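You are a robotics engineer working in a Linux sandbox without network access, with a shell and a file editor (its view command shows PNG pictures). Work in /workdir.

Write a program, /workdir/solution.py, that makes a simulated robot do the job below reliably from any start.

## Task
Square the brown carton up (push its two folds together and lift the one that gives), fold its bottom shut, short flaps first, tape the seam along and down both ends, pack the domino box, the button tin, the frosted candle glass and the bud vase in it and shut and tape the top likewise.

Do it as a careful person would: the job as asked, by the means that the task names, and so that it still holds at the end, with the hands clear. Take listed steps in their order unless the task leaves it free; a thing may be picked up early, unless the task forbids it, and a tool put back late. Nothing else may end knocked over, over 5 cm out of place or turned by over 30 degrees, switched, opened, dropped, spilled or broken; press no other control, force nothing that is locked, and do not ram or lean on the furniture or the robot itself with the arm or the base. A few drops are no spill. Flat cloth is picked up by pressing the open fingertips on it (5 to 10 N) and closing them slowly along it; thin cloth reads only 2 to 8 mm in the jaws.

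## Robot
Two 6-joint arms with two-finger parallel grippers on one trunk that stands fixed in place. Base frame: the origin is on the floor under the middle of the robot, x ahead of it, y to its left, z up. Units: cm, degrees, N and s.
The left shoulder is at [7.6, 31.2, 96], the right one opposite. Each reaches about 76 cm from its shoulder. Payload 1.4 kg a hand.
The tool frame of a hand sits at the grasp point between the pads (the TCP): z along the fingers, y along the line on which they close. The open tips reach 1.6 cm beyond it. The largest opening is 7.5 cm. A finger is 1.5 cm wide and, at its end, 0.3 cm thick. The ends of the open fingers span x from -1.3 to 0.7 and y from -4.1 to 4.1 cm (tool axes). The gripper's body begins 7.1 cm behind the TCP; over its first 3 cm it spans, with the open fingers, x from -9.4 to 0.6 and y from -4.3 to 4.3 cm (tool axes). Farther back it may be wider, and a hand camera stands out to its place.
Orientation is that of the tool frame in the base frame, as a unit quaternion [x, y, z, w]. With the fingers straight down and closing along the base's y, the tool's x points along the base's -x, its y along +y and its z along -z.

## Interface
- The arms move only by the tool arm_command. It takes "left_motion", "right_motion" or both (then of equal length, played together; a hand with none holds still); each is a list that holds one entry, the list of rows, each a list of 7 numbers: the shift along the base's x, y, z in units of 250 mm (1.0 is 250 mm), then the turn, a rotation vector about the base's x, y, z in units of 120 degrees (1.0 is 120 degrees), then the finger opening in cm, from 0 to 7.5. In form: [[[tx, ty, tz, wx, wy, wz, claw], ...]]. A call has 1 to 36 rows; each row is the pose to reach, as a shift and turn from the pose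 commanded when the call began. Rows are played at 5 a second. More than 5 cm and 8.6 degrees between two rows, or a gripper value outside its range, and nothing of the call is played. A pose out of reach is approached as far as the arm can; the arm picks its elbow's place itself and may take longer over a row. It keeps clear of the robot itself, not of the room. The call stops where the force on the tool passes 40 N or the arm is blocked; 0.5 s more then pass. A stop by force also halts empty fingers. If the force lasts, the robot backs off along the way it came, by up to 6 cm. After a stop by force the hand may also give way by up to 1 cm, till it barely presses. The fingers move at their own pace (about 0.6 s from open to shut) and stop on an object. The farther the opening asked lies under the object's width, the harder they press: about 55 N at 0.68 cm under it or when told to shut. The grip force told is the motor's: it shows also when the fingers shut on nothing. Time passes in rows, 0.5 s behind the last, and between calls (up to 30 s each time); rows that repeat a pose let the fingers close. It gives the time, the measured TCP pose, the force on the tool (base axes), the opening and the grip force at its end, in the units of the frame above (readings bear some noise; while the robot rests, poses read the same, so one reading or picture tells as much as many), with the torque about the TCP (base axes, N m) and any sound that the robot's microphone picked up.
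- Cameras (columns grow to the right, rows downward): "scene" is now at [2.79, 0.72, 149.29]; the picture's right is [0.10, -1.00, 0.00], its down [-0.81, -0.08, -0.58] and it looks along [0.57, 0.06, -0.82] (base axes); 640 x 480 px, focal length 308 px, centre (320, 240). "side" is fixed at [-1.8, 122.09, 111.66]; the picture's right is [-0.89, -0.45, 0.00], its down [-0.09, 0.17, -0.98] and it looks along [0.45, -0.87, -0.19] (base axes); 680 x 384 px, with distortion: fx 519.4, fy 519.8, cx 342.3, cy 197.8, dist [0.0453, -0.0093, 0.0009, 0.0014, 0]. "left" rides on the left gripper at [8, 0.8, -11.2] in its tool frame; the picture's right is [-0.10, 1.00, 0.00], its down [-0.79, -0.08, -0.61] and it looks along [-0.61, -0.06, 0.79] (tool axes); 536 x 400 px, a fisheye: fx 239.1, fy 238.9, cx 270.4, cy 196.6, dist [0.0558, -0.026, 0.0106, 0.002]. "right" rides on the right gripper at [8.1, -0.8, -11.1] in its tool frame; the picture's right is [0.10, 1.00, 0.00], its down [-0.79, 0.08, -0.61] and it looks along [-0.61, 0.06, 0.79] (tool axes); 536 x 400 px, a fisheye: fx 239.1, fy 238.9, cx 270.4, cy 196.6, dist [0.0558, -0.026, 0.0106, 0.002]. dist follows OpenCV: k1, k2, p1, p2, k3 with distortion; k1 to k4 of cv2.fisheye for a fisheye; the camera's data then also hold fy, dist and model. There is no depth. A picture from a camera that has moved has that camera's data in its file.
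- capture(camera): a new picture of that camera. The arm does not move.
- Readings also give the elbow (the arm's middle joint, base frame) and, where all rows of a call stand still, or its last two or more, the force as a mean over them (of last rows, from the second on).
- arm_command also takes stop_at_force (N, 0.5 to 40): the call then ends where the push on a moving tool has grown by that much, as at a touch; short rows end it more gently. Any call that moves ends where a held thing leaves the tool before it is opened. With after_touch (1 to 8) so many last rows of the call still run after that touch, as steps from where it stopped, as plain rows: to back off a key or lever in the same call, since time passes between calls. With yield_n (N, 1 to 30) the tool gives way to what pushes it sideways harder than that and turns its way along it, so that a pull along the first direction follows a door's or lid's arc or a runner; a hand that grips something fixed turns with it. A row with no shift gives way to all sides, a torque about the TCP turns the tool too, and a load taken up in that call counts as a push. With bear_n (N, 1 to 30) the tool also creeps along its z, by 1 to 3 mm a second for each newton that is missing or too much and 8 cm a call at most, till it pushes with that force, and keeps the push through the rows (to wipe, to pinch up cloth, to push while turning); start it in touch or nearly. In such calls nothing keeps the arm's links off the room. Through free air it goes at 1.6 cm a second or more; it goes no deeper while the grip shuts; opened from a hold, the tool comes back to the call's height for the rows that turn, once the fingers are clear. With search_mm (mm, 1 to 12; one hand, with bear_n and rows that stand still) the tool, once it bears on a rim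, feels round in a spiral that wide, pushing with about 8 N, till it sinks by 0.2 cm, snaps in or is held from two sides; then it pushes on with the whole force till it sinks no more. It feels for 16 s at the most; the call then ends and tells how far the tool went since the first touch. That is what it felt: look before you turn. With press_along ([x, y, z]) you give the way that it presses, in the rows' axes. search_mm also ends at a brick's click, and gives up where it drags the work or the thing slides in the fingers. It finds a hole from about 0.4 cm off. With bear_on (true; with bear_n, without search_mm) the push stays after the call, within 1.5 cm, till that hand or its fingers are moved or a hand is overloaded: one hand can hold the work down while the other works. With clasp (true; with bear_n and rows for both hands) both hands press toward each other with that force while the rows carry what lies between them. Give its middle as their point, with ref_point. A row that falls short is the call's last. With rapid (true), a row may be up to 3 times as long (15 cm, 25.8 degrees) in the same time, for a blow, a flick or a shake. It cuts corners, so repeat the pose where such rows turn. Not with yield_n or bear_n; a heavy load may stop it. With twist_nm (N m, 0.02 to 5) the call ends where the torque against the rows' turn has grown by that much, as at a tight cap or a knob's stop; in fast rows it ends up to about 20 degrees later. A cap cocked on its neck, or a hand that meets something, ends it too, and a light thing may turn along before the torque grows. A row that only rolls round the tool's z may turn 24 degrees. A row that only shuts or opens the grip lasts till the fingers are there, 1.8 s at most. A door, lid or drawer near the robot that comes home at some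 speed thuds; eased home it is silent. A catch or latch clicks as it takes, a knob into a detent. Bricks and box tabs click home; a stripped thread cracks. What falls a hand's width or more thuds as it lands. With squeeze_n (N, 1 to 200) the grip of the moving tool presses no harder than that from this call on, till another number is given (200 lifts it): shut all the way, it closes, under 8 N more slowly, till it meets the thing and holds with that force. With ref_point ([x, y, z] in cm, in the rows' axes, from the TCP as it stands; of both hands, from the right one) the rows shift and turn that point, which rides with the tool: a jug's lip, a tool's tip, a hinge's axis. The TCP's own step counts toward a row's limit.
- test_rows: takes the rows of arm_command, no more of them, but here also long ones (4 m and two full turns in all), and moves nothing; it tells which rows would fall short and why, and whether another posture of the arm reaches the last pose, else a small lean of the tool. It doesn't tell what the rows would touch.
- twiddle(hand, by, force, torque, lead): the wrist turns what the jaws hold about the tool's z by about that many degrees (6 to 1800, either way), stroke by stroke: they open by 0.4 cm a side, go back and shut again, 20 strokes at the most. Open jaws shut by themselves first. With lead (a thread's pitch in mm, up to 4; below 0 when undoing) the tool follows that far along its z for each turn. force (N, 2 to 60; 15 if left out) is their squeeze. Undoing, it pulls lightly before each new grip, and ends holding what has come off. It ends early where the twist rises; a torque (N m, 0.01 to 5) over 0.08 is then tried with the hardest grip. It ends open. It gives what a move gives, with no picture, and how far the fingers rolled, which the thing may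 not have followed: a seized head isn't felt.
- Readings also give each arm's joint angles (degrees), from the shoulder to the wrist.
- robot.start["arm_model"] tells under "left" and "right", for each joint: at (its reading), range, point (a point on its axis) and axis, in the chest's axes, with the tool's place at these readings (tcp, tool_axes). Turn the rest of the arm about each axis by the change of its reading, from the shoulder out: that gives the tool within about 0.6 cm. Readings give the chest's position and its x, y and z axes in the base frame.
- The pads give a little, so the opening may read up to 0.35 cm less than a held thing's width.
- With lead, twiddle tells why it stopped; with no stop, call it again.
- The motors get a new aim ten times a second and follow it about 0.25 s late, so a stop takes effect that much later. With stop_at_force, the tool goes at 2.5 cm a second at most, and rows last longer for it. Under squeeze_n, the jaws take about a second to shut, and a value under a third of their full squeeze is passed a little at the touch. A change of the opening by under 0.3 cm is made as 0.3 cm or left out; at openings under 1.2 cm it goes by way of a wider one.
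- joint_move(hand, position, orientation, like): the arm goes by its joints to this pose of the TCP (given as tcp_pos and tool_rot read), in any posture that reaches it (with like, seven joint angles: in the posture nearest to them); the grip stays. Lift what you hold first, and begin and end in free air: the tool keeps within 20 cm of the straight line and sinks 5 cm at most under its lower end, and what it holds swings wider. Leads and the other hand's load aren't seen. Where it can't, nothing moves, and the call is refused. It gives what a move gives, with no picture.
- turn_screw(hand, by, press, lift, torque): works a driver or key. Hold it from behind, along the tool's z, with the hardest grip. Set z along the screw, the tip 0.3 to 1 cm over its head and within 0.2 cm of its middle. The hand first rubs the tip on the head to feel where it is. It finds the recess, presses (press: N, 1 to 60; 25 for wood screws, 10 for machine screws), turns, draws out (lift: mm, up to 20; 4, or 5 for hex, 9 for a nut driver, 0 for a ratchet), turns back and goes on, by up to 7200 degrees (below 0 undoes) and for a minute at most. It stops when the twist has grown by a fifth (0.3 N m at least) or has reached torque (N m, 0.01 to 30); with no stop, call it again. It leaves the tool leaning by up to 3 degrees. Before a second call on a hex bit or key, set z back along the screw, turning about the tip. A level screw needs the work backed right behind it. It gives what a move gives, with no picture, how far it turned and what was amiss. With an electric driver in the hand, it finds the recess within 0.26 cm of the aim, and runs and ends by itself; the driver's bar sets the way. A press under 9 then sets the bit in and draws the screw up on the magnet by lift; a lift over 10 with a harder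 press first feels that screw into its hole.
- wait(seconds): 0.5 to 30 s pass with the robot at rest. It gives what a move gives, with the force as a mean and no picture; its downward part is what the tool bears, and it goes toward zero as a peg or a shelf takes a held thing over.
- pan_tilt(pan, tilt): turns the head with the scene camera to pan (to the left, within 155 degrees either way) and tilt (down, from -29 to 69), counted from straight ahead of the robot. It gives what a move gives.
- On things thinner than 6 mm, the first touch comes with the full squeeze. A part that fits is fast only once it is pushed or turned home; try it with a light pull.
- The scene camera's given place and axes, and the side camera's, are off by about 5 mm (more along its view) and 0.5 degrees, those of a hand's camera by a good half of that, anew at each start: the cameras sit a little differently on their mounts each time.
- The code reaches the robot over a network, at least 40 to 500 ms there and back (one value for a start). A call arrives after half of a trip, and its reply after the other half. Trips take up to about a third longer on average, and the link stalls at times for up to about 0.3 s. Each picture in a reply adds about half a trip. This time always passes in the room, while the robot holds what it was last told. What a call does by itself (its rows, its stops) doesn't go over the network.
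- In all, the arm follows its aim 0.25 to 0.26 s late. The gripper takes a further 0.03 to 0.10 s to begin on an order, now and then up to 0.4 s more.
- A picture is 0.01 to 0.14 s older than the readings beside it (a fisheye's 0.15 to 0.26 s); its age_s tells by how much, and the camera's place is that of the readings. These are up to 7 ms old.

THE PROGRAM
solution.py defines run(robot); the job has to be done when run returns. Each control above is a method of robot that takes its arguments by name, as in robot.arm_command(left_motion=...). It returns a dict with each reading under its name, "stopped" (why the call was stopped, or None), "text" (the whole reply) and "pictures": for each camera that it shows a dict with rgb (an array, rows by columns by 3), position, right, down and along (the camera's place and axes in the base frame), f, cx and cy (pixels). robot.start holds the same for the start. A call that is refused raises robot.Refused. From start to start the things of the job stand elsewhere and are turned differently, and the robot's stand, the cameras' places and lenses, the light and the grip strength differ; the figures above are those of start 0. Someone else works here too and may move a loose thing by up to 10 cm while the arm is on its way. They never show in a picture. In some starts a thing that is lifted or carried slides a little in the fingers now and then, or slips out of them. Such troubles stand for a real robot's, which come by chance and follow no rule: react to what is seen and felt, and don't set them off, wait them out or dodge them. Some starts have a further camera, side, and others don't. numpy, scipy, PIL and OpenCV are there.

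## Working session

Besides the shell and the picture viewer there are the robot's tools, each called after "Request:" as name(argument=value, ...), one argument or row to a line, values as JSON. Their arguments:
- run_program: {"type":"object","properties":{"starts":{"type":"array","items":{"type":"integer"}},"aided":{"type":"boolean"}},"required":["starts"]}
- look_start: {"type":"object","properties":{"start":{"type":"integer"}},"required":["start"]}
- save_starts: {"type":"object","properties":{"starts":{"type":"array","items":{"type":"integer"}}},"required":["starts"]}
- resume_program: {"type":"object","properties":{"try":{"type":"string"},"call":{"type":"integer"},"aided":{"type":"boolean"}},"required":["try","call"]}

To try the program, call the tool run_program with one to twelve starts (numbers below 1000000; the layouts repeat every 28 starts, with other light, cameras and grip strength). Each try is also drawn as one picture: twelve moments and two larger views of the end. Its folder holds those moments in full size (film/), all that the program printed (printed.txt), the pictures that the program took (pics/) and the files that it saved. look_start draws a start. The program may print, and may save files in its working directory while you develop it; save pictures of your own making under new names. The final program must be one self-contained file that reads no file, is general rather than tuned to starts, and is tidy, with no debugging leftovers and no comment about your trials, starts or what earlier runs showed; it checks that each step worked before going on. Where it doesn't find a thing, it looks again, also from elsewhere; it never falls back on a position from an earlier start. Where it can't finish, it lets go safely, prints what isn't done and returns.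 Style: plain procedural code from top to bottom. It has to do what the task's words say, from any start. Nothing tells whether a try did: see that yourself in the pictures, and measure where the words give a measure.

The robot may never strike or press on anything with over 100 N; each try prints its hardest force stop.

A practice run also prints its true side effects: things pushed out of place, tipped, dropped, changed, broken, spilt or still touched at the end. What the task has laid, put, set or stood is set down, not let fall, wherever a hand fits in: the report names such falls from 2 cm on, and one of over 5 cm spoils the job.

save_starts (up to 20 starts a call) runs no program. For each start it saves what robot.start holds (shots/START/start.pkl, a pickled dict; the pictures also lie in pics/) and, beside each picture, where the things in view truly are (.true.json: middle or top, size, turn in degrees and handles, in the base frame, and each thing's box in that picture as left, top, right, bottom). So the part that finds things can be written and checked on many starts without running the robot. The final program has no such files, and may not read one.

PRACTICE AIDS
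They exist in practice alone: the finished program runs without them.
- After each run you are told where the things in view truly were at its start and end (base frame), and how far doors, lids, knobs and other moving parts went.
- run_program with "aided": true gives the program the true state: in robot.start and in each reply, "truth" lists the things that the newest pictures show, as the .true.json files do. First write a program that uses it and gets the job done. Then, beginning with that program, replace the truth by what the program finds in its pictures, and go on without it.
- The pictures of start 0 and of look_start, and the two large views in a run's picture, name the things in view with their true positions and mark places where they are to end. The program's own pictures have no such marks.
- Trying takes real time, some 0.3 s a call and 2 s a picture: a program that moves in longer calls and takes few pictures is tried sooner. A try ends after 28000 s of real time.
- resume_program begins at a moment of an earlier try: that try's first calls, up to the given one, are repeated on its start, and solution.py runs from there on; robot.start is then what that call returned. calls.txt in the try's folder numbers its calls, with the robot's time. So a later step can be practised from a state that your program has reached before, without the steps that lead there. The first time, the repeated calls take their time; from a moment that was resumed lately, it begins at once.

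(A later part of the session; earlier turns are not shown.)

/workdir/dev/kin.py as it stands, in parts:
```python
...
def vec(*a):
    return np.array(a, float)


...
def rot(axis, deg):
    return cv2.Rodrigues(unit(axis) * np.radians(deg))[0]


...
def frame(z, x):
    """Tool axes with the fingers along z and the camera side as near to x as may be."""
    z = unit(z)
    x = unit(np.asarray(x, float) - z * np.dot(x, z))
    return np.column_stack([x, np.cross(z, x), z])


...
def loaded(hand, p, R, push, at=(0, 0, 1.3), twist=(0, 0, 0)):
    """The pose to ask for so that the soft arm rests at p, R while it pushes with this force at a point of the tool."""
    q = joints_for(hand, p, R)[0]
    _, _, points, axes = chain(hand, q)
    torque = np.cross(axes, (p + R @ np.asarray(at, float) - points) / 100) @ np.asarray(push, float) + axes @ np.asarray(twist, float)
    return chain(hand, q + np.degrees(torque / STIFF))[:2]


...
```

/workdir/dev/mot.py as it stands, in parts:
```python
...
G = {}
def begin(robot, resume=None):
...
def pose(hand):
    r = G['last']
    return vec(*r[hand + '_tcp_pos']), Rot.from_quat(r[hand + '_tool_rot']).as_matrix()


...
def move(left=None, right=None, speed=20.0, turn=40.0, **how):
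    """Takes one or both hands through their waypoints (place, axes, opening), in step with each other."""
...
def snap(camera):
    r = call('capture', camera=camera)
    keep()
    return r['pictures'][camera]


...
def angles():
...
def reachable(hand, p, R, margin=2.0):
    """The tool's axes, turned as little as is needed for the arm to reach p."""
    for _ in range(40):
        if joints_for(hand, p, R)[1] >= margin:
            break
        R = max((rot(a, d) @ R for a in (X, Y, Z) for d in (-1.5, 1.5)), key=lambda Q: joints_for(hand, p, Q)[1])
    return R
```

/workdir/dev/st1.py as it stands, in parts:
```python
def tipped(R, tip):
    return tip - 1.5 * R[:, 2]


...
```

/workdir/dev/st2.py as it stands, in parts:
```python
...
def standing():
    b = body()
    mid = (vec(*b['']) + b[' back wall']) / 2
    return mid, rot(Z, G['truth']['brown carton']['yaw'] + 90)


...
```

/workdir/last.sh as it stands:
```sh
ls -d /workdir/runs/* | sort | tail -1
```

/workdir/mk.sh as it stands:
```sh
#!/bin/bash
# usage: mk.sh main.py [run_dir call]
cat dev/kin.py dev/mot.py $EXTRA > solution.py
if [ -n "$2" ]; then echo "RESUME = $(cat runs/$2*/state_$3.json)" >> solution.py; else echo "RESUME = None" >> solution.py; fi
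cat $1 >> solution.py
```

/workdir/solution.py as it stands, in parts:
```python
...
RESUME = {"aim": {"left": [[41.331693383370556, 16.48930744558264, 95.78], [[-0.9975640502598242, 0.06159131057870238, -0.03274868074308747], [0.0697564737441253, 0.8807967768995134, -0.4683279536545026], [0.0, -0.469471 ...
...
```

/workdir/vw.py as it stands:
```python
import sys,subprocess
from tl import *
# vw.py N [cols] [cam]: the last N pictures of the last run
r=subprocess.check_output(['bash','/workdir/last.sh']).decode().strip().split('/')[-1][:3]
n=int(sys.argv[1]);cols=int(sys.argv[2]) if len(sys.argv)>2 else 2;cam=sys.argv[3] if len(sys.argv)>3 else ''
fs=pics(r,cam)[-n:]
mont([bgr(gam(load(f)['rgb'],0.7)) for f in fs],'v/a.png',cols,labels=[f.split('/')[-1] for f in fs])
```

```bash
cd /workdir
cat >> dev/st2.py <<'E'


def tip_pose(hand, tip, R, push=(0, 0, 0), g=0.0):
    R = reachable(hand, tipped(R, tip), R, 4)
    return (*loaded(hand, tipped(R, tip), R, push), g)


def leaning(toward, lean, x=None):
    """Tool axes with the fingers down, leaning by lean degrees so that they point toward this side; camera behind."""
    return frame(toward * np.sin(np.radians(lean)) - Z * np.cos(np.radians(lean)), -toward if x is None else x)


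def flap_point(hinge, out, a, s=5.5):
    a = np.radians(a)
    d, n = -out * np.sin(a) + Z * np.cos(a), out * np.cos(a) + Z * np.sin(a)
    return hinge + s * d + 0.5 * n, n
E
cat > dev/main.py <<'E'
def run(robot):
    begin(robot, RESUME)
    snap('scene')
    p, R = pose('right')[0], G['aim']['right'][1]
    move(right=[(p, R, 0)] + [(p, R, 4)] * 3 + [(p + vec(0, -8, 5), rot(Y, -8) @ R, 4)], speed=8)
    snap('scene'); angles()
    mid, A = standing()
    ax, ay = A[:, 0], A[:, 1]
    # right short flap
    RL = leaning(-ay, 45)
    stop = mid + 11.7 * ay + 3.2 * Z
    hinge = mid - 11.2 * ay + 4.7 * Z
    tip = flap_point(hinge, -ay, 0)[0]
    move(left=[tip_pose('left', stop + 4 * ay + 7 * Z, RL, g=6), tip_pose('left', stop + 3 * ay, RL, g=6)],
         right=[tip_pose('right', tip - 4 * ay + 5 * Z, leaning(ay, 45), g=3), tip_pose('right', tip - 3 * ay, leaning(ay, 45), g=3)])
    def go(hand, hinge, out, steps, R, g, other):
        ways = []
        for a, lean, F in steps:
            p, n = flap_point(hinge, out, a)
            ways.append(tip_pose(hand, p, R(lean), -F * n, g))
        move(**{hand: ways, ('left' if hand == 'right' else 'right'): other}, speed=5); angles()
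    back = tip_pose('left', stop, RL, -2 * ay, 6)
    for seg in (((0, 45, 1),), ((20, 45, 3),), ((45, 45, 3),), ((65, 42, 3),), ((90, 38, 3),), ((115, 32, 3), (140, 24, 4))):
        go('right', hinge, -ay, seg, lambda l: leaning(ay, l), 3, back)
    go('right', hinge, -ay, ((110, 30, 0), (60, 35, 0), (10, 40, 0)), lambda l: leaning(ay, l), 3, tip_pose('left', stop + 3 * ay, RL, g=6))
    snap('scene'); angles()
E
EXTRA="dev/st1.py dev/st2.py" ./mk.sh dev/main.py 051 30
```

```text
(no output)
```

Request:
resume_program(
  try="051_start30",
  call=30,
  aided=true,
)

```text
start 30: the program ran to its end; ended at 75 s after 12 calls; force stops 0; side effects: sold carton left is still touched; picture: runs/052_start30/film.png
truly, at the start (base frame, cm): brown carton middle [45.9, 0.6, 74.2], turned -94.0 degrees; domino box middle [76.9, 38.0, 75.7], turned -177.0 degrees; brown carton inside top [41.4, 0.9, 81.8], turned -94.0 degrees; button tin middle [66.2, 24.9, 75.7], turned 152.0 degrees; frosted candle glass middle [71.4, -9.8, 77.2], turned 155.0 degrees; bud vase middle [73.3, -26.9, 77.6], turned -66.0 degrees; brown carton back bottom flap middle [35.9, -13.7, 75.1], turned to 0.0 degrees (shut 90.0, open 0.0); brown carton front bottom flap middle [37.0, 1.2, 74.2], turned to 0.0 degrees (shut 90.0, open 0.0); brown carton left bottom flap middle [37.6, 4.7, 74.8], turned to 0.0 degrees (shut 90.0, open 0.0); short shaker middle [42.5, 40.0, 76.7], turned -101.0 degrees; brown carton back wall middle [44.7, -14.4, 75.1], turned to 178.0 degrees (shut 90.0, open 0.0); brown carton left wall middle [46.1, 4.1, 74.8], turned to 2.0 degrees (shut 90.0, open 0.0); tall shaker middle [46.5, 26.0, 78.7], turned -81.0 degrees; brown carton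 back top flap middle [53.6, -15.0, 75.1], turned to 0.0 degrees (shut 90.0, open 0.0); brown carton front top flap middle [54.7, -0.1, 74.2], turned to 0.0 degrees (shut 90.0, open 0.0); brown carton left top flap middle [54.6, 3.4, 74.8], turned to 0.0 degrees (shut 90.0, open 0.0)
truly, at the end (base frame, cm): brown carton middle [36.0, -5.2, 86.6], turned -87.0 degrees; domino box middle [76.9, 38.0, 75.7], turned -177.0 degrees; brown carton inside top [43.6, -4.8, 91.1], turned -87.0 degrees; button tin middle [66.2, 24.9, 75.7], turned 152.0 degrees; frosted candle glass middle [71.4, -9.8, 77.2], turned 155.0 degrees; bud vase middle [73.3, -26.9, 77.6], turned -66.0 degrees; brown carton left wall middle [43.2, 6.0, 86.6], turned to 87.4 degrees (shut 90.0, open 0.0); brown carton right bottom flap middle [44.2, -15.7, 95.1], turned to 8.4 degrees (shut 90.0, open 0.0); brown carton left bottom flap middle [43.2, 2.2, 91.3], turned to 89.9 degrees (shut 90.0, open 0.0); brown carton right wall middle [44.2, -16.3, 86.6], turned to 87.4 degrees (shut 90.0, open 0.0); brown carton left top flap middle [43.2, 6.0, 78.2], turned to -0.0 degrees (shut 90.0, open 0.0); brown carton back wall middle [51.4, -5.1, 86.6], turned to 92.6 degrees (shut 90.0, open 0.0); brown carton front bottom flap middle [36.0, -5.2, 95.5], turned to 0.0 degrees (shut 90.0, open 0.0); brown carton back bottom flap middle [51.9, -5.1, 95.5], turned to -8.1 degrees (shut 90.0, open 0.0); brown carton right top flap middle [44.2, -16.3, 78.2], turned to 0.2 degrees (shut 90.0, open 0.0); brown carton back top flap middle [51.3, -5.1, 77.8], turned to 1.2 degrees (shut 90.0, open 0.0)
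truly, parts that move: brown carton back bottom flap turns from 90 (shut) to 0 (open) degrees: 0 at the start, -8.1 to 0 on the way, -8.1 at the end; brown carton front bottom flap turns from 90 (shut) to 0 (open) degrees: 0 at the start, 0 to 0 on the way, 0 at the end; brown carton left bottom flap turns from 90 (shut) to 0 (open) degrees: 0 at the start, 0 to 149.6 on the way, 89.9 at the end; brown carton back wall turns from 90 (shut) to 0 (open) degrees: 178 at the start, 86 to 178 on the way, 92.6 at the end; brown carton left wall turns from 90 (shut) to 0 (open) degrees: 2 at the start, 2 to 94 on the way, 87.4 at the end; brown carton back top flap turns from 90 (shut) to 0 (open) degrees: 0 at the start, -0.4 to 1.2 on the way, 1.2 at the end; brown carton front top flap turns from 90 (shut) to 0 (open) degrees: 0 at the start, 0 to 1.5 on the way, 0.4 at the end; brown carton left top flap turns from 90 (shut) to 0 (open) degrees: 0 at the start, 0 to 0 on the way, -0 at the end
```

```bash
cd /workdir && ./lg 38 190 | grep -v "^{"; ./py vw.py 2 2
```

```text
OUT OF REACH right 1 [14 53 30 87 45 -70]
#32 t=61.7 | R p[51.2 -17.6 102.6] e[-0.1 0.1 -0.8] r[1 3 -1] F[7 0 3] g3.98/0 
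 wall 87.4 bot FBLR 0 -8 101 -0 top 1 0 0 - C [35.7, -8.1, 86.6] -90.0 90 I [43.4, -8.1, 91.1] -90.0
#34 t=63.5 | L p[43.4 7.7 91.5] e[0.1 0.4 0.6] r[1 -0 1] F[-1 1 2] g6.02/0 | R p[43.5 -24.4 98.6] e[0.1 -0.2 0.7] r[-0 -1 -0] F[1 -1 1] g2.99/0 
#35 t=64.8 | L p[42.9 4.3 91.3] e[-0.4 0.9 -0] r[1 0 0] F[-4 3 0] g6.02/0 | R p[43.4 -21.4 97.5] e[0.1 -0.6 -0.5] r[-1 1 0] F[5 -3 1] g2.99/0 
 wall 87.4 bot FBLR 0 -8 92 2 top 1 - 0 0 C [35.7, -8.5, 86.6] -88.0 90 I [43.3, -8.3, 91.1] -88.0
#36 t=66.0 | L p[43.2 4.8 91.2] e[-0.1 1.3 -0.2] r[2 0 1] F[-4 5 -0] g6.02/0 | R p[43.6 -19.7 97.1] e[0.4 -1.4 -0.6] r[-2 0 -1] F[5 -5 3] g2.99/0 
 wall 87.4 bot FBLR 0 -8 91 12 top 1 - 0 0 C [35.8, -8.2, 86.9] -87.0 90 I [43.5, -7.8, 91.4] -87.0
#37 t=67.2 | L p[43.3 5.5 90.8] e[-0 2 -0.5] r[4 1 2] F[-4 6 -0] g6.02/0 | R p[43.4 -19.1 95.4] e[0.4 -2.4 -0.8] r[-4 0 -2] F[5 -8 2] g2.99/0 
 wall 87.4 bot FBLR 0 -8 90 15 top 1 - -0 0 C [35.9, -7.4, 86.7] -87.0 90 I [43.6, -7.0, 91.1] -87.0
#38 t=68.1 | L p[43.3 6 90.6] e[-0 2.6 -0.7] r[5 1 3] F[-4 7 -0] g6.02/0 | R p[43.5 -18.8 94] e[0.5 -3.1 -0.5] r[-5 -0 -2] F[4 -10 3] g2.99/0 
 wall 87.4 bot FBLR 0 -8 90 10 top - 0 -0 0 C [36.0, -6.9, 86.6] -86.0 90 I [43.7, -6.4, 91.1] -86.0
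#39 t=69.3 | L p[43.2 6.2 90.6] e[-0.1 2.7 -0.7] r[5 1 3] F[-3 8 1] g6.02/0 | R p[43.4 -18.8 92.4] e[0.4 -3.3 0.3] r[-5 -1 -2] F[3 -10 7] g2.99/0 
 wall 87.4 bot FBLR 0 -8 90 13 top 1 - -0 0 C [36.1, -6.8, 86.6] -86.0 90 I [43.7, -6.2, 91.1] -86.0
#40 t=71.1 | L p[43.2 6.2 90.6] e[-0.1 2.7 -0.7] r[5 1 3] F[-3 7 1] g6.02/0 | R p[43.4 -18.8 92.4] e[0.7 -0.6 4.5] r[3 -4 -2] F[-1 -7 22] g2.99/0 
 wall 87.4 bot FBLR 0 -8 90 23 top 0 - -0 0 C [36.1, -6.8, 86.6] -86.0 90 I [43.8, -6.2, 91.1] -86.0
#41 t=74.7 | L p[43.6 7.8 90.3] e[0.2 0.5 -0.6] r[1 0 1] F[2 -1 1] g6.02/0 | R p[43.3 -20.3 97.2] e[-0.1 -0.1 -0.7] r[-1 1 -1] F[-2 1 -2] g2.99/0 
 wall 87.4 bot FBLR 0 -8 90 8 top - 1 -0 0 C [36.0, -5.2, 86.6] -87.0 90 I [43.6, -4.8, 91.1] -87.0
 wall 87.4 bot FBLR 0 -8 90 8 top - 1 -0 0 C [36.0, -5.2, 86.6] -87.0 90 I [43.6, -4.8, 91.1] -87.0
```

```bash
cd /workdir; ls dev; cat mk.sh
```

```text
cam.py
e1.py
e10.py
e11.py
e12.py
e13.py
e14.py
e15.py
e2.py
e3.py
e4.py
e5.py
e6.py
e7.py
e8.py
e9.py
gun0.py
kin.py
main.py
map1.py
mot.py
q1.py
q2.py
st1.py
st2.py
#!/bin/bash
# usage: mk.sh main.py [run_dir call]
cat dev/kin.py dev/mot.py $EXTRA > solution.py
if [ -n "$2" ]; then echo "RESUME = $(cat runs/$2*/state_$3.json)" >> solution.py; else echo "RESUME = None" >> solution.py; fi
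cat $1 >> solution.py
```

```bash
cd /workdir; cat dev/kin.py dev/mot.py dev/cam.py
```

```text
import numpy as np, cv2
from scipy.spatial.transform import Rotation as Rot

X, Y, Z = np.eye(3)
SIDE = {'left': 1.0, 'right': -1.0}
DOWN = np.diag([-1.0, 1.0, -1.0])


def vec(*a):
    return np.array(a, float)


def unit(v):
    return np.asarray(v, float) / np.linalg.norm(v)


def rot(axis, deg):
    return cv2.Rodrigues(unit(axis) * np.radians(deg))[0]


def rotvec(R):
    return Rot.from_matrix(R).as_rotvec(degrees=True)


def frame(z, x):
    """Tool axes with the fingers along z and the camera side as near to x as may be."""
    z = unit(z)
    x = unit(np.asarray(x, float) - z * np.dot(x, z))
    return np.column_stack([x, np.cross(z, x), z])


LOW = vec(-148, -88, 2, -88, 2, -118)
HIGH = vec(173, 118, 175, 88, 178, 118)


def joints_for(hand, p, R):
    """The six joint angles of a pose, and the degrees left to the nearest joint's end (below 0: out of reach)."""
    s = SIDE[hand]
    w = p - 16.63 * R[:, 2] - 4.4 * R[:, 0] - vec(6, 30 * s, 96)
    pan = np.degrees(np.arctan2(w[1], w[0]))
    A = rot(Z, -pan) @ R
    pitch = np.arctan2(A[0, 2], A[2, 2]) % (2 * np.pi)
    lean = np.degrees(np.arcsin(np.clip(A[1, 2], -1, 1)))
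    u, v = np.hypot(w[0], w[1]) - 2 - 7.4 * np.sin(pitch), w[2] - 7.4 * np.cos(pitch)
    c = (u * u + v * v - 26.4 ** 2 - 25.224 ** 2) / (2 * 26.4 * 25.224)
    bend = np.arccos(np.clip(c, -1, 1))
    q2 = np.degrees(np.arctan2(u, v) - np.arctan2(25.224 * np.sin(bend), 26.4 + 25.224 * np.cos(bend)))
    q4 = np.degrees(bend) + 13.76
    B = (rot(Y, np.degrees(pitch)) @ rot(X, -lean)).T @ A
    roll = np.degrees(np.arctan2(B[1, 0], B[0, 0]))
    q = vec(-s * pan, q2, q4, np.degrees(pitch) - q2 - q4, 90 + s * lean, -s * roll)
    room = min((q - LOW).min(), (HIGH - q).min(), np.degrees(bend) - 10 if c < 1 else -10 - 100 * (c - 1))
    return q, room


def chain(hand, q):
    """The tool's place and axes at these joint angles, with each joint's axis and a point on it."""
    s = SIDE[hand]
    p, R = vec(6, 30 * s, 96), np.eye(3)
    links = [(vec(0, 0, 0), -s * Z, 0), (vec(2, 0, 0), Y, 0), (vec(0, 0, 26.4), Y, 90), (vec(24.5, 0, 6), Y, 90),
             (vec(0, 0, -7.4), s * X, 90), (vec(0, 0, 0), s * Z, 0)]
    points, axes = [], []
    for (shift, axis, zero), angle in zip(links, q):
        p = p + R @ shift
        points.append(p)
        axes.append(R @ axis)
        R = R @ rot(axis, angle - zero)
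    return p + R @ vec(-4.4, 0, -16.63), R @ DOWN, np.array(points), np.array(axes)


STIFF = vec(80, 80, 80, 10, 10, 10)


def loaded(hand, p, R, push, at=(0, 0, 1.3), twist=(0, 0, 0)):
    """The pose to ask for so that the soft arm rests at p, R while it pushes with this force at a point of the tool."""
    q = joints_for(hand, p, R)[0]
    _, _, points, axes = chain(hand, q)
    torque = np.cross(axes, (p + R @ np.asarray(at, float) - points) / 100) @ np.asarray(push, float) + axes @ np.asarray(twist, float)
    return chain(hand, q + np.degrees(torque / STIFF))[:2]


def hand_balls(hand, p, R, opening=0.0):
    """Balls (x, y, z, radius) that fill the fingers, the hand, its camera and the forearm."""
    balls = []
    for z, back, half in ((1.3, -0.7, 0.2), (0.2, -1.8, 0.35), (-1.2, -3.0, 0.55), (-2.8, -4.4, 0.75), (-4.4, -6.0, 0.95), (-6.0, -8.3, 1.15)):
        for x in np.linspace(0.6 - half, back, int(2 - back / 1.3)):
            balls += [(x, s * (opening / 2 + half), z, half) for s in (1, -1)]
    balls += [(x, y, -8.0, 0.95) for x in np.linspace(-8.6, -0.2, 6) for y in np.linspace(-3.5, 3.5, 5)]
    balls += [(-4.4, 0, z, 3.0) for z in (-11, -13, -15, -17.5)] + [(-8.2, 0, -9.6, 1.5)]
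    balls += [(x, 0.6 * SIDE[hand], -11.8, 0.6) for x in (0, 1.5, 3, 4.5, 6)] + [(8.4, 0.8 * SIDE[hand], -11.8, 1.7)]
    balls = np.array(balls)
    balls[:, :3] = p + balls[:, :3] @ R.T
    _, _, points, axes = chain(hand, joints_for(hand, p, R)[0])
    arm = [(*(points[4] + SIDE[hand] * d * axes[4]), 4.0) for d in (6.0, 8.0)]
    arm += [(*(points[3] + f * (points[2] - points[3])), 4.0) for f in np.linspace(0, 1, 7)]
    return np.vstack([balls, arm])


def gap_to_box(balls, middle, axes, half):
    """The least distance from the balls to a box (below 0 inside it)."""
    d = np.abs((balls[:, :3] - middle) @ axes) - half
    return (np.linalg.norm(np.maximum(d, 0), axis=1) + np.minimum(d.max(1), 0) - balls[:, 3]).min()
import json, pickle
G = {}


def begin(robot, resume=None):
    G['robot'] = robot
    G['last'] = robot.start
    G['aim'] = {h: list(pose(h)) + [min(7.5, max(0.0, robot.start[h + '_gripper_width']))] for h in SIDE}
    G['n'] = 0
    G['truth'] = {}
    if resume:
        G['aim'] = {h: [np.array(a[0]), np.array(a[1]), a[2]] for h, a in resume['aim'].items()}
        G['n'] = resume['n']
        G['mem'] = resume.get('mem', {})
    note(robot.start)


def note(r):
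    for t in r.get('truth') or []:
        G['truth'][t['name']] = t


def pose(hand):
    r = G['last']
    return vec(*r[hand + '_tcp_pos']), Rot.from_quat(r[hand + '_tool_rot']).as_matrix()


def force(hand):
    return vec(*G['last'][hand + '_force'])


def call(name, **kw):
    G['n'] += 1
    r = getattr(G['robot'], name)(**kw)
    note(r)
    if 'left_tcp_pos' in r:
        G['last'] = r
    return r


def keep():
    with open('rec.pkl', 'ab') as f:
        pickle.dump({'n': G['n'], 'aim': G['aim'], 'r': {k: v for k, v in G['last'].items() if k != 'pictures'}, 'truth': G['truth']}, f)
    with open('state_%d.json' % G['n'], 'w') as f:
        json.dump({'aim': {h: [a[0].tolist(), a[1].tolist(), a[2]] for h, a in G['aim'].items()}, 'n': G['n'], 'mem': G.get('mem', {})}, f)


def show(tag='', hands=SIDE):
    r = G['last']
    s = '#%d %s t=%.1f' % (G['n'], tag, r['time'])
    for h in hands:
        p, R = pose(h)
        s += ' | %s p%s e%s r%s F%s g%.2f/%.0f' % (h[0].upper(), p.round(1), (p - G['aim'][h][0]).round(1), rotvec(R @ G['aim'][h][1].T).round(0), force(h).round(0), r[h + '_gripper_width'], r[h + '_gripper_force'])
    extra = [l for l in r['text'].split('\n') if not l.startswith(('left_', 'right_', 'time', 'chest', 'head', 'left joints', 'right joints', 'stop'))]
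    print(s, (r['stopped'] or '')[:90], extra or '')


def move(left=None, right=None, speed=20.0, turn=40.0, **how):
    """Takes one or both hands through their waypoints (place, axes, opening), in step with each other."""
    ways = {h: (w if isinstance(w, list) else [w]) for h, w in (('left', left), ('right', right)) if w is not None}
    tracks = {h: [] for h in ways}
    at = {h: list(G['aim'][h]) for h in ways}
    for k in range(max(len(w) for w in ways.values())):
        to = {}
        for h, w in ways.items():
            point = list(w[min(k, len(w) - 1)]) + [None, None]
            to[h] = [at[h][i] if point[i] is None else point[i] for i in range(3)]
            to[h][0] = np.asarray(to[h][0], float)
        spin = {h: rotvec(to[h][1] @ at[h][1].T) for h in ways}
        n = max(max(np.linalg.norm(to[h][0] - at[h][0]) * 5 / speed, np.linalg.norm(spin[h]) * 5 / turn, 1) for h in ways)
        n = int(np.ceil(n - 1e-6))
        for h in ways:
            for f in np.arange(1, n + 1) / n:
                tracks[h].append([at[h][0] + f * (to[h][0] - at[h][0]), Rot.from_rotvec(f * spin[h], degrees=True).as_matrix() @ at[h][1], to[h][2]])
        at = to
    count = len(next(iter(tracks.values())))
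    for h in ways:
        for point in tracks[h]:
            q, room = joints_for(h, *point[:2])
            if room < 1:
                if G.get('warned') != G['n']: print('OUT OF REACH', h, round(room), q.round(0))
                G['warned'] = G['n']
                point[1] = reachable(h, *point[:2])
    for k in range(count - 1, -1, -1):
        before = {h: tracks[h][k - 1] if k else G['aim'][h] for h in ways}
        n = int(max(max(np.linalg.norm(tracks[h][k][0] - before[h][0]) / 4.9, np.linalg.norm(rotvec(tracks[h][k][1] @ before[h][1].T)) / 8.5) for h in ways)) + 1
        for h in ways:
            p, R, g = tracks[h][k]
            spin = rotvec(R @ before[h][1].T)
            tracks[h][k:k] = [[before[h][0] + f * (p - before[h][0]), Rot.from_rotvec(f * spin, degrees=True).as_matrix() @ before[h][1], g] for f in np.arange(1, n) / n]
    count = len(next(iter(tracks.values())))
    for first in range(0, count, 36):
        rows = {}
        for h in ways:
            p0, R0, _ = G['aim'][h]
            rows[h + '_motion'] = [[[*map(float, (p - p0) / 25), *map(float, rotvec(R @ R0.T) / 120), float(g)] for p, R, g in tracks[h][first:first + 36]]]
        r = call('arm_command', **rows, **how)
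        for h in ways:
            G['aim'][h] = list(tracks[h][first:first + 36][-1])
            if r['stopped'] or h + ' hand out of reach' in r['text']:
                G['aim'][h][:2] = pose(h)
        keep()
        show(hands=ways)
        if r['stopped']:
            break
    return r


def snap(camera):
    r = call('capture', camera=camera)
    keep()
    return r['pictures'][camera]


def tell(*names):
    for n in sorted(G['truth']):
        t = G['truth'][n]
        if any(k in n for k in names):
            print('   ', n.replace('brown carton', 'C'), *[('%s=%s' % (k[0], t[k])) for k in ('centre', 'top', 'yaw', 'tilt', 'now', 'axis') if k in t])


np.set_printoptions(suppress=True, linewidth=200)
_out = open('log.txt', 'w')


def print(*a):
    _out.write(' '.join(str(x) for x in a) + '\n')
    _out.flush()


def cframe():
    t = G['truth']['brown carton']
    return vec(*t['centre'][:2], 74), rot(Z, t['yaw'] + 90)


def angles():
    T = {t['name']: t for t in G['last'].get('truth') or []}
    f = lambda n: '%.0f' % T['brown carton ' + n]['now'] if 'brown carton ' + n in T else '-'
    w = [('%.1f' % (T[n]['now'] if 'back' not in n else 180 - T[n]['now'])) for n in T if 'wall' in n][:1]
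    c = T.get('brown carton')
    i = T.get('brown carton inside')
    print('      wall', *w, 'bot FBLR', *[f(s + ' bottom flap') for s in ('front', 'back', 'left', 'right')], 'top', *[f(s + ' top flap') for s in ('front', 'back', 'left', 'right')],
          'C', *([c['centre'], c['yaw'], c['tilt']] if c else []), 'I', *([i['top'], i['yaw']] if i else []))


def felt(hand, at=(0, 0, 1.3)):
    """The force with which the hand pushes, from how far its joints stand off their aim."""
    p, R = pose(hand)
    q = joints_for(hand, p, R)[0]
    _, _, points, axes = chain(hand, q)
    torque = STIFF * np.radians(joints_for(hand, *G['aim'][hand][:2])[0] - q)
    J = np.cross(axes, (p + R @ np.asarray(at, float) - points) / 100)
    w = vec(1, 1, 1, 4, 6, 6)
    F = np.linalg.lstsq(J * w[:, None], torque * w, rcond=None)[0]
    G['resid'] = torque - J @ F
    return F


def wall():
    for t in G['last'].get('truth') or []:
        if 'wall' in t['name']:
            return 180 - t['now'] if 'back' in t['name'] else t['now']


def true_things(skip=()):
    out = {}
    for n, t in G['truth'].items():
        if 'size' in t and 'carton' not in n and n not in skip:
            out[n] = (vec(*t['centre']), rot(Z, t['yaw']), vec(*t['size']) / 2)
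    return out


def check(hand, p, R, g=0.0, skip=()):
    b = hand_balls(hand, p, R, g)
    gaps = {n: gap_to_box(b, *box) for n, box in true_things(skip).items()}
    n = min(gaps, key=gaps.get)
    room = joints_for(hand, p, R)[1]
    body = (np.maximum(b[:, 0] - 16.5, b[:, 2] - 91.5) - b[:, 3]).min()
    if gaps[n] < 1 or room < 3 or body < 0:
        print('CHECK', hand, n, round(gaps[n], 1), 'room', round(room), 'body', round(body, 1))


def swing(hand, p, R, g=None, start=None):
    """Waypoints that take the hand to a pose by turning all joints evenly."""
    q0 = joints_for(hand, *(start or G['aim'][hand])[:2])[0]
    q1 = joints_for(hand, p, R)[0]
    n = int(np.abs(q1 - q0).max() / 12) + 1
    return [(*chain(hand, q0 + f * (q1 - q0))[:2], g) for f in np.arange(1, n + 1) / n]


def look_pose(hand, target, eye):
    """The pose with most room to spare in which the hand's camera is at eye and sees target above its fingers."""
    sight = unit(vec(-0.3, 0, 0.95))
    own = frame(sight, X)
    poses = []
    for roll in range(0, 360, 15):
        d = unit(np.asarray(target, float) - eye)
        R = rot(d, roll) @ frame(d, Z + 0.01 * X) @ own.T
        p = eye - R @ vec(8, 0.8 * SIDE[hand], -11.2)
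        low = hand_balls(hand, p, R, 7.5)
        poses.append((min(joints_for(hand, p, R)[1], 25) + min((low[:, 2] - low[:, 3]).min() - 84, 0) * 5, roll, p, R))
    return max(poses, key=lambda e: e[0])[2:]


def either(hand, p, z, x):
    """Of the two rolls that close the fingers along the same line, the one with more room in the joints."""
    return max((frame(z, x), frame(z, -np.asarray(x, float))), key=lambda R: joints_for(hand, p, R)[1])


def parts(*names):
    T = {t['name']: t for t in G['last'].get('truth') or []}
    print('      ', *['%s %s' % (n.replace('brown carton', '').strip() or 'C', t['centre']) for n, t in T.items() if 'centre' in t and any(k in n for k in names)])


def reachable(hand, p, R, margin=2.0):
    """The tool's axes, turned as little as is needed for the arm to reach p."""
    for _ in range(40):
        if joints_for(hand, p, R)[1] >= margin:
            break
        R = max((rot(a, d) @ R for a in (X, Y, Z) for d in (-1.5, 1.5)), key=lambda Q: joints_for(hand, p, Q)[1])
    return R


def project(pic, pts):
    """Pixels at which a picture shows these points."""
    d = np.asarray(pts, float) - pic['position']
    x, y, z = d @ np.asarray(pic['right']), d @ np.asarray(pic['down']), d @ np.asarray(pic['along'])
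    if pic.get('model') == 'fisheye':
        r = np.hypot(x, y) + 1e-9
        a = np.arctan2(r, z)
        k = pic['dist']
        s = a * (1 + k[0] * a ** 2 + k[1] * a ** 4 + k[2] * a ** 6 + k[3] * a ** 8) / r
    else:
        s = 1 / np.maximum(z, 1e-3)
    return np.stack([pic['cx'] + pic['f'] * x * s, pic['cy'] + pic.get('fy', pic['f']) * y * s], -1)


def rays(pic, px):
    px = np.asarray(px, float)
    x, y = (px[..., 0] - pic['cx']) / pic['f'], (px[..., 1] - pic['cy']) / pic.get('fy', pic['f'])
    z = np.ones_like(x)
    if pic.get('model') == 'fisheye':
        r = np.hypot(x, y) + 1e-9
        a, k = r.copy(), pic['dist']
        for _ in range(8):
            a = r / (1 + k[0] * a ** 2 + k[1] * a ** 4 + k[2] * a ** 6 + k[3] * a ** 8)
        x, y, z = x * np.sin(a) / r, y * np.sin(a) / r, np.cos(a)
    d = x[..., None] * pic['right'] + y[..., None] * pic['down'] + z[..., None] * pic['along']
    return d / np.linalg.norm(d, axis=-1, keepdims=True)


def on_level(pic, px, z):
    d = rays(pic, px)
    return pic['position'] + d * ((z - pic['position'][2]) / d[..., 2])[..., None]


def plane_view(pic, origin, u, v, us, vs, image=None):
    """The picture laid on a plane: columns run along u, rows along v."""
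    pts = np.asarray(origin, float) + us[None, :, None] * np.asarray(u, float) + vs[:, None, None] * np.asarray(v, float)
    px = project(pic, pts).astype(np.float32)
    return cv2.remap(pic['rgb'] if image is None else image, px[..., 0], px[..., 1], cv2.INTER_LINEAR)
```

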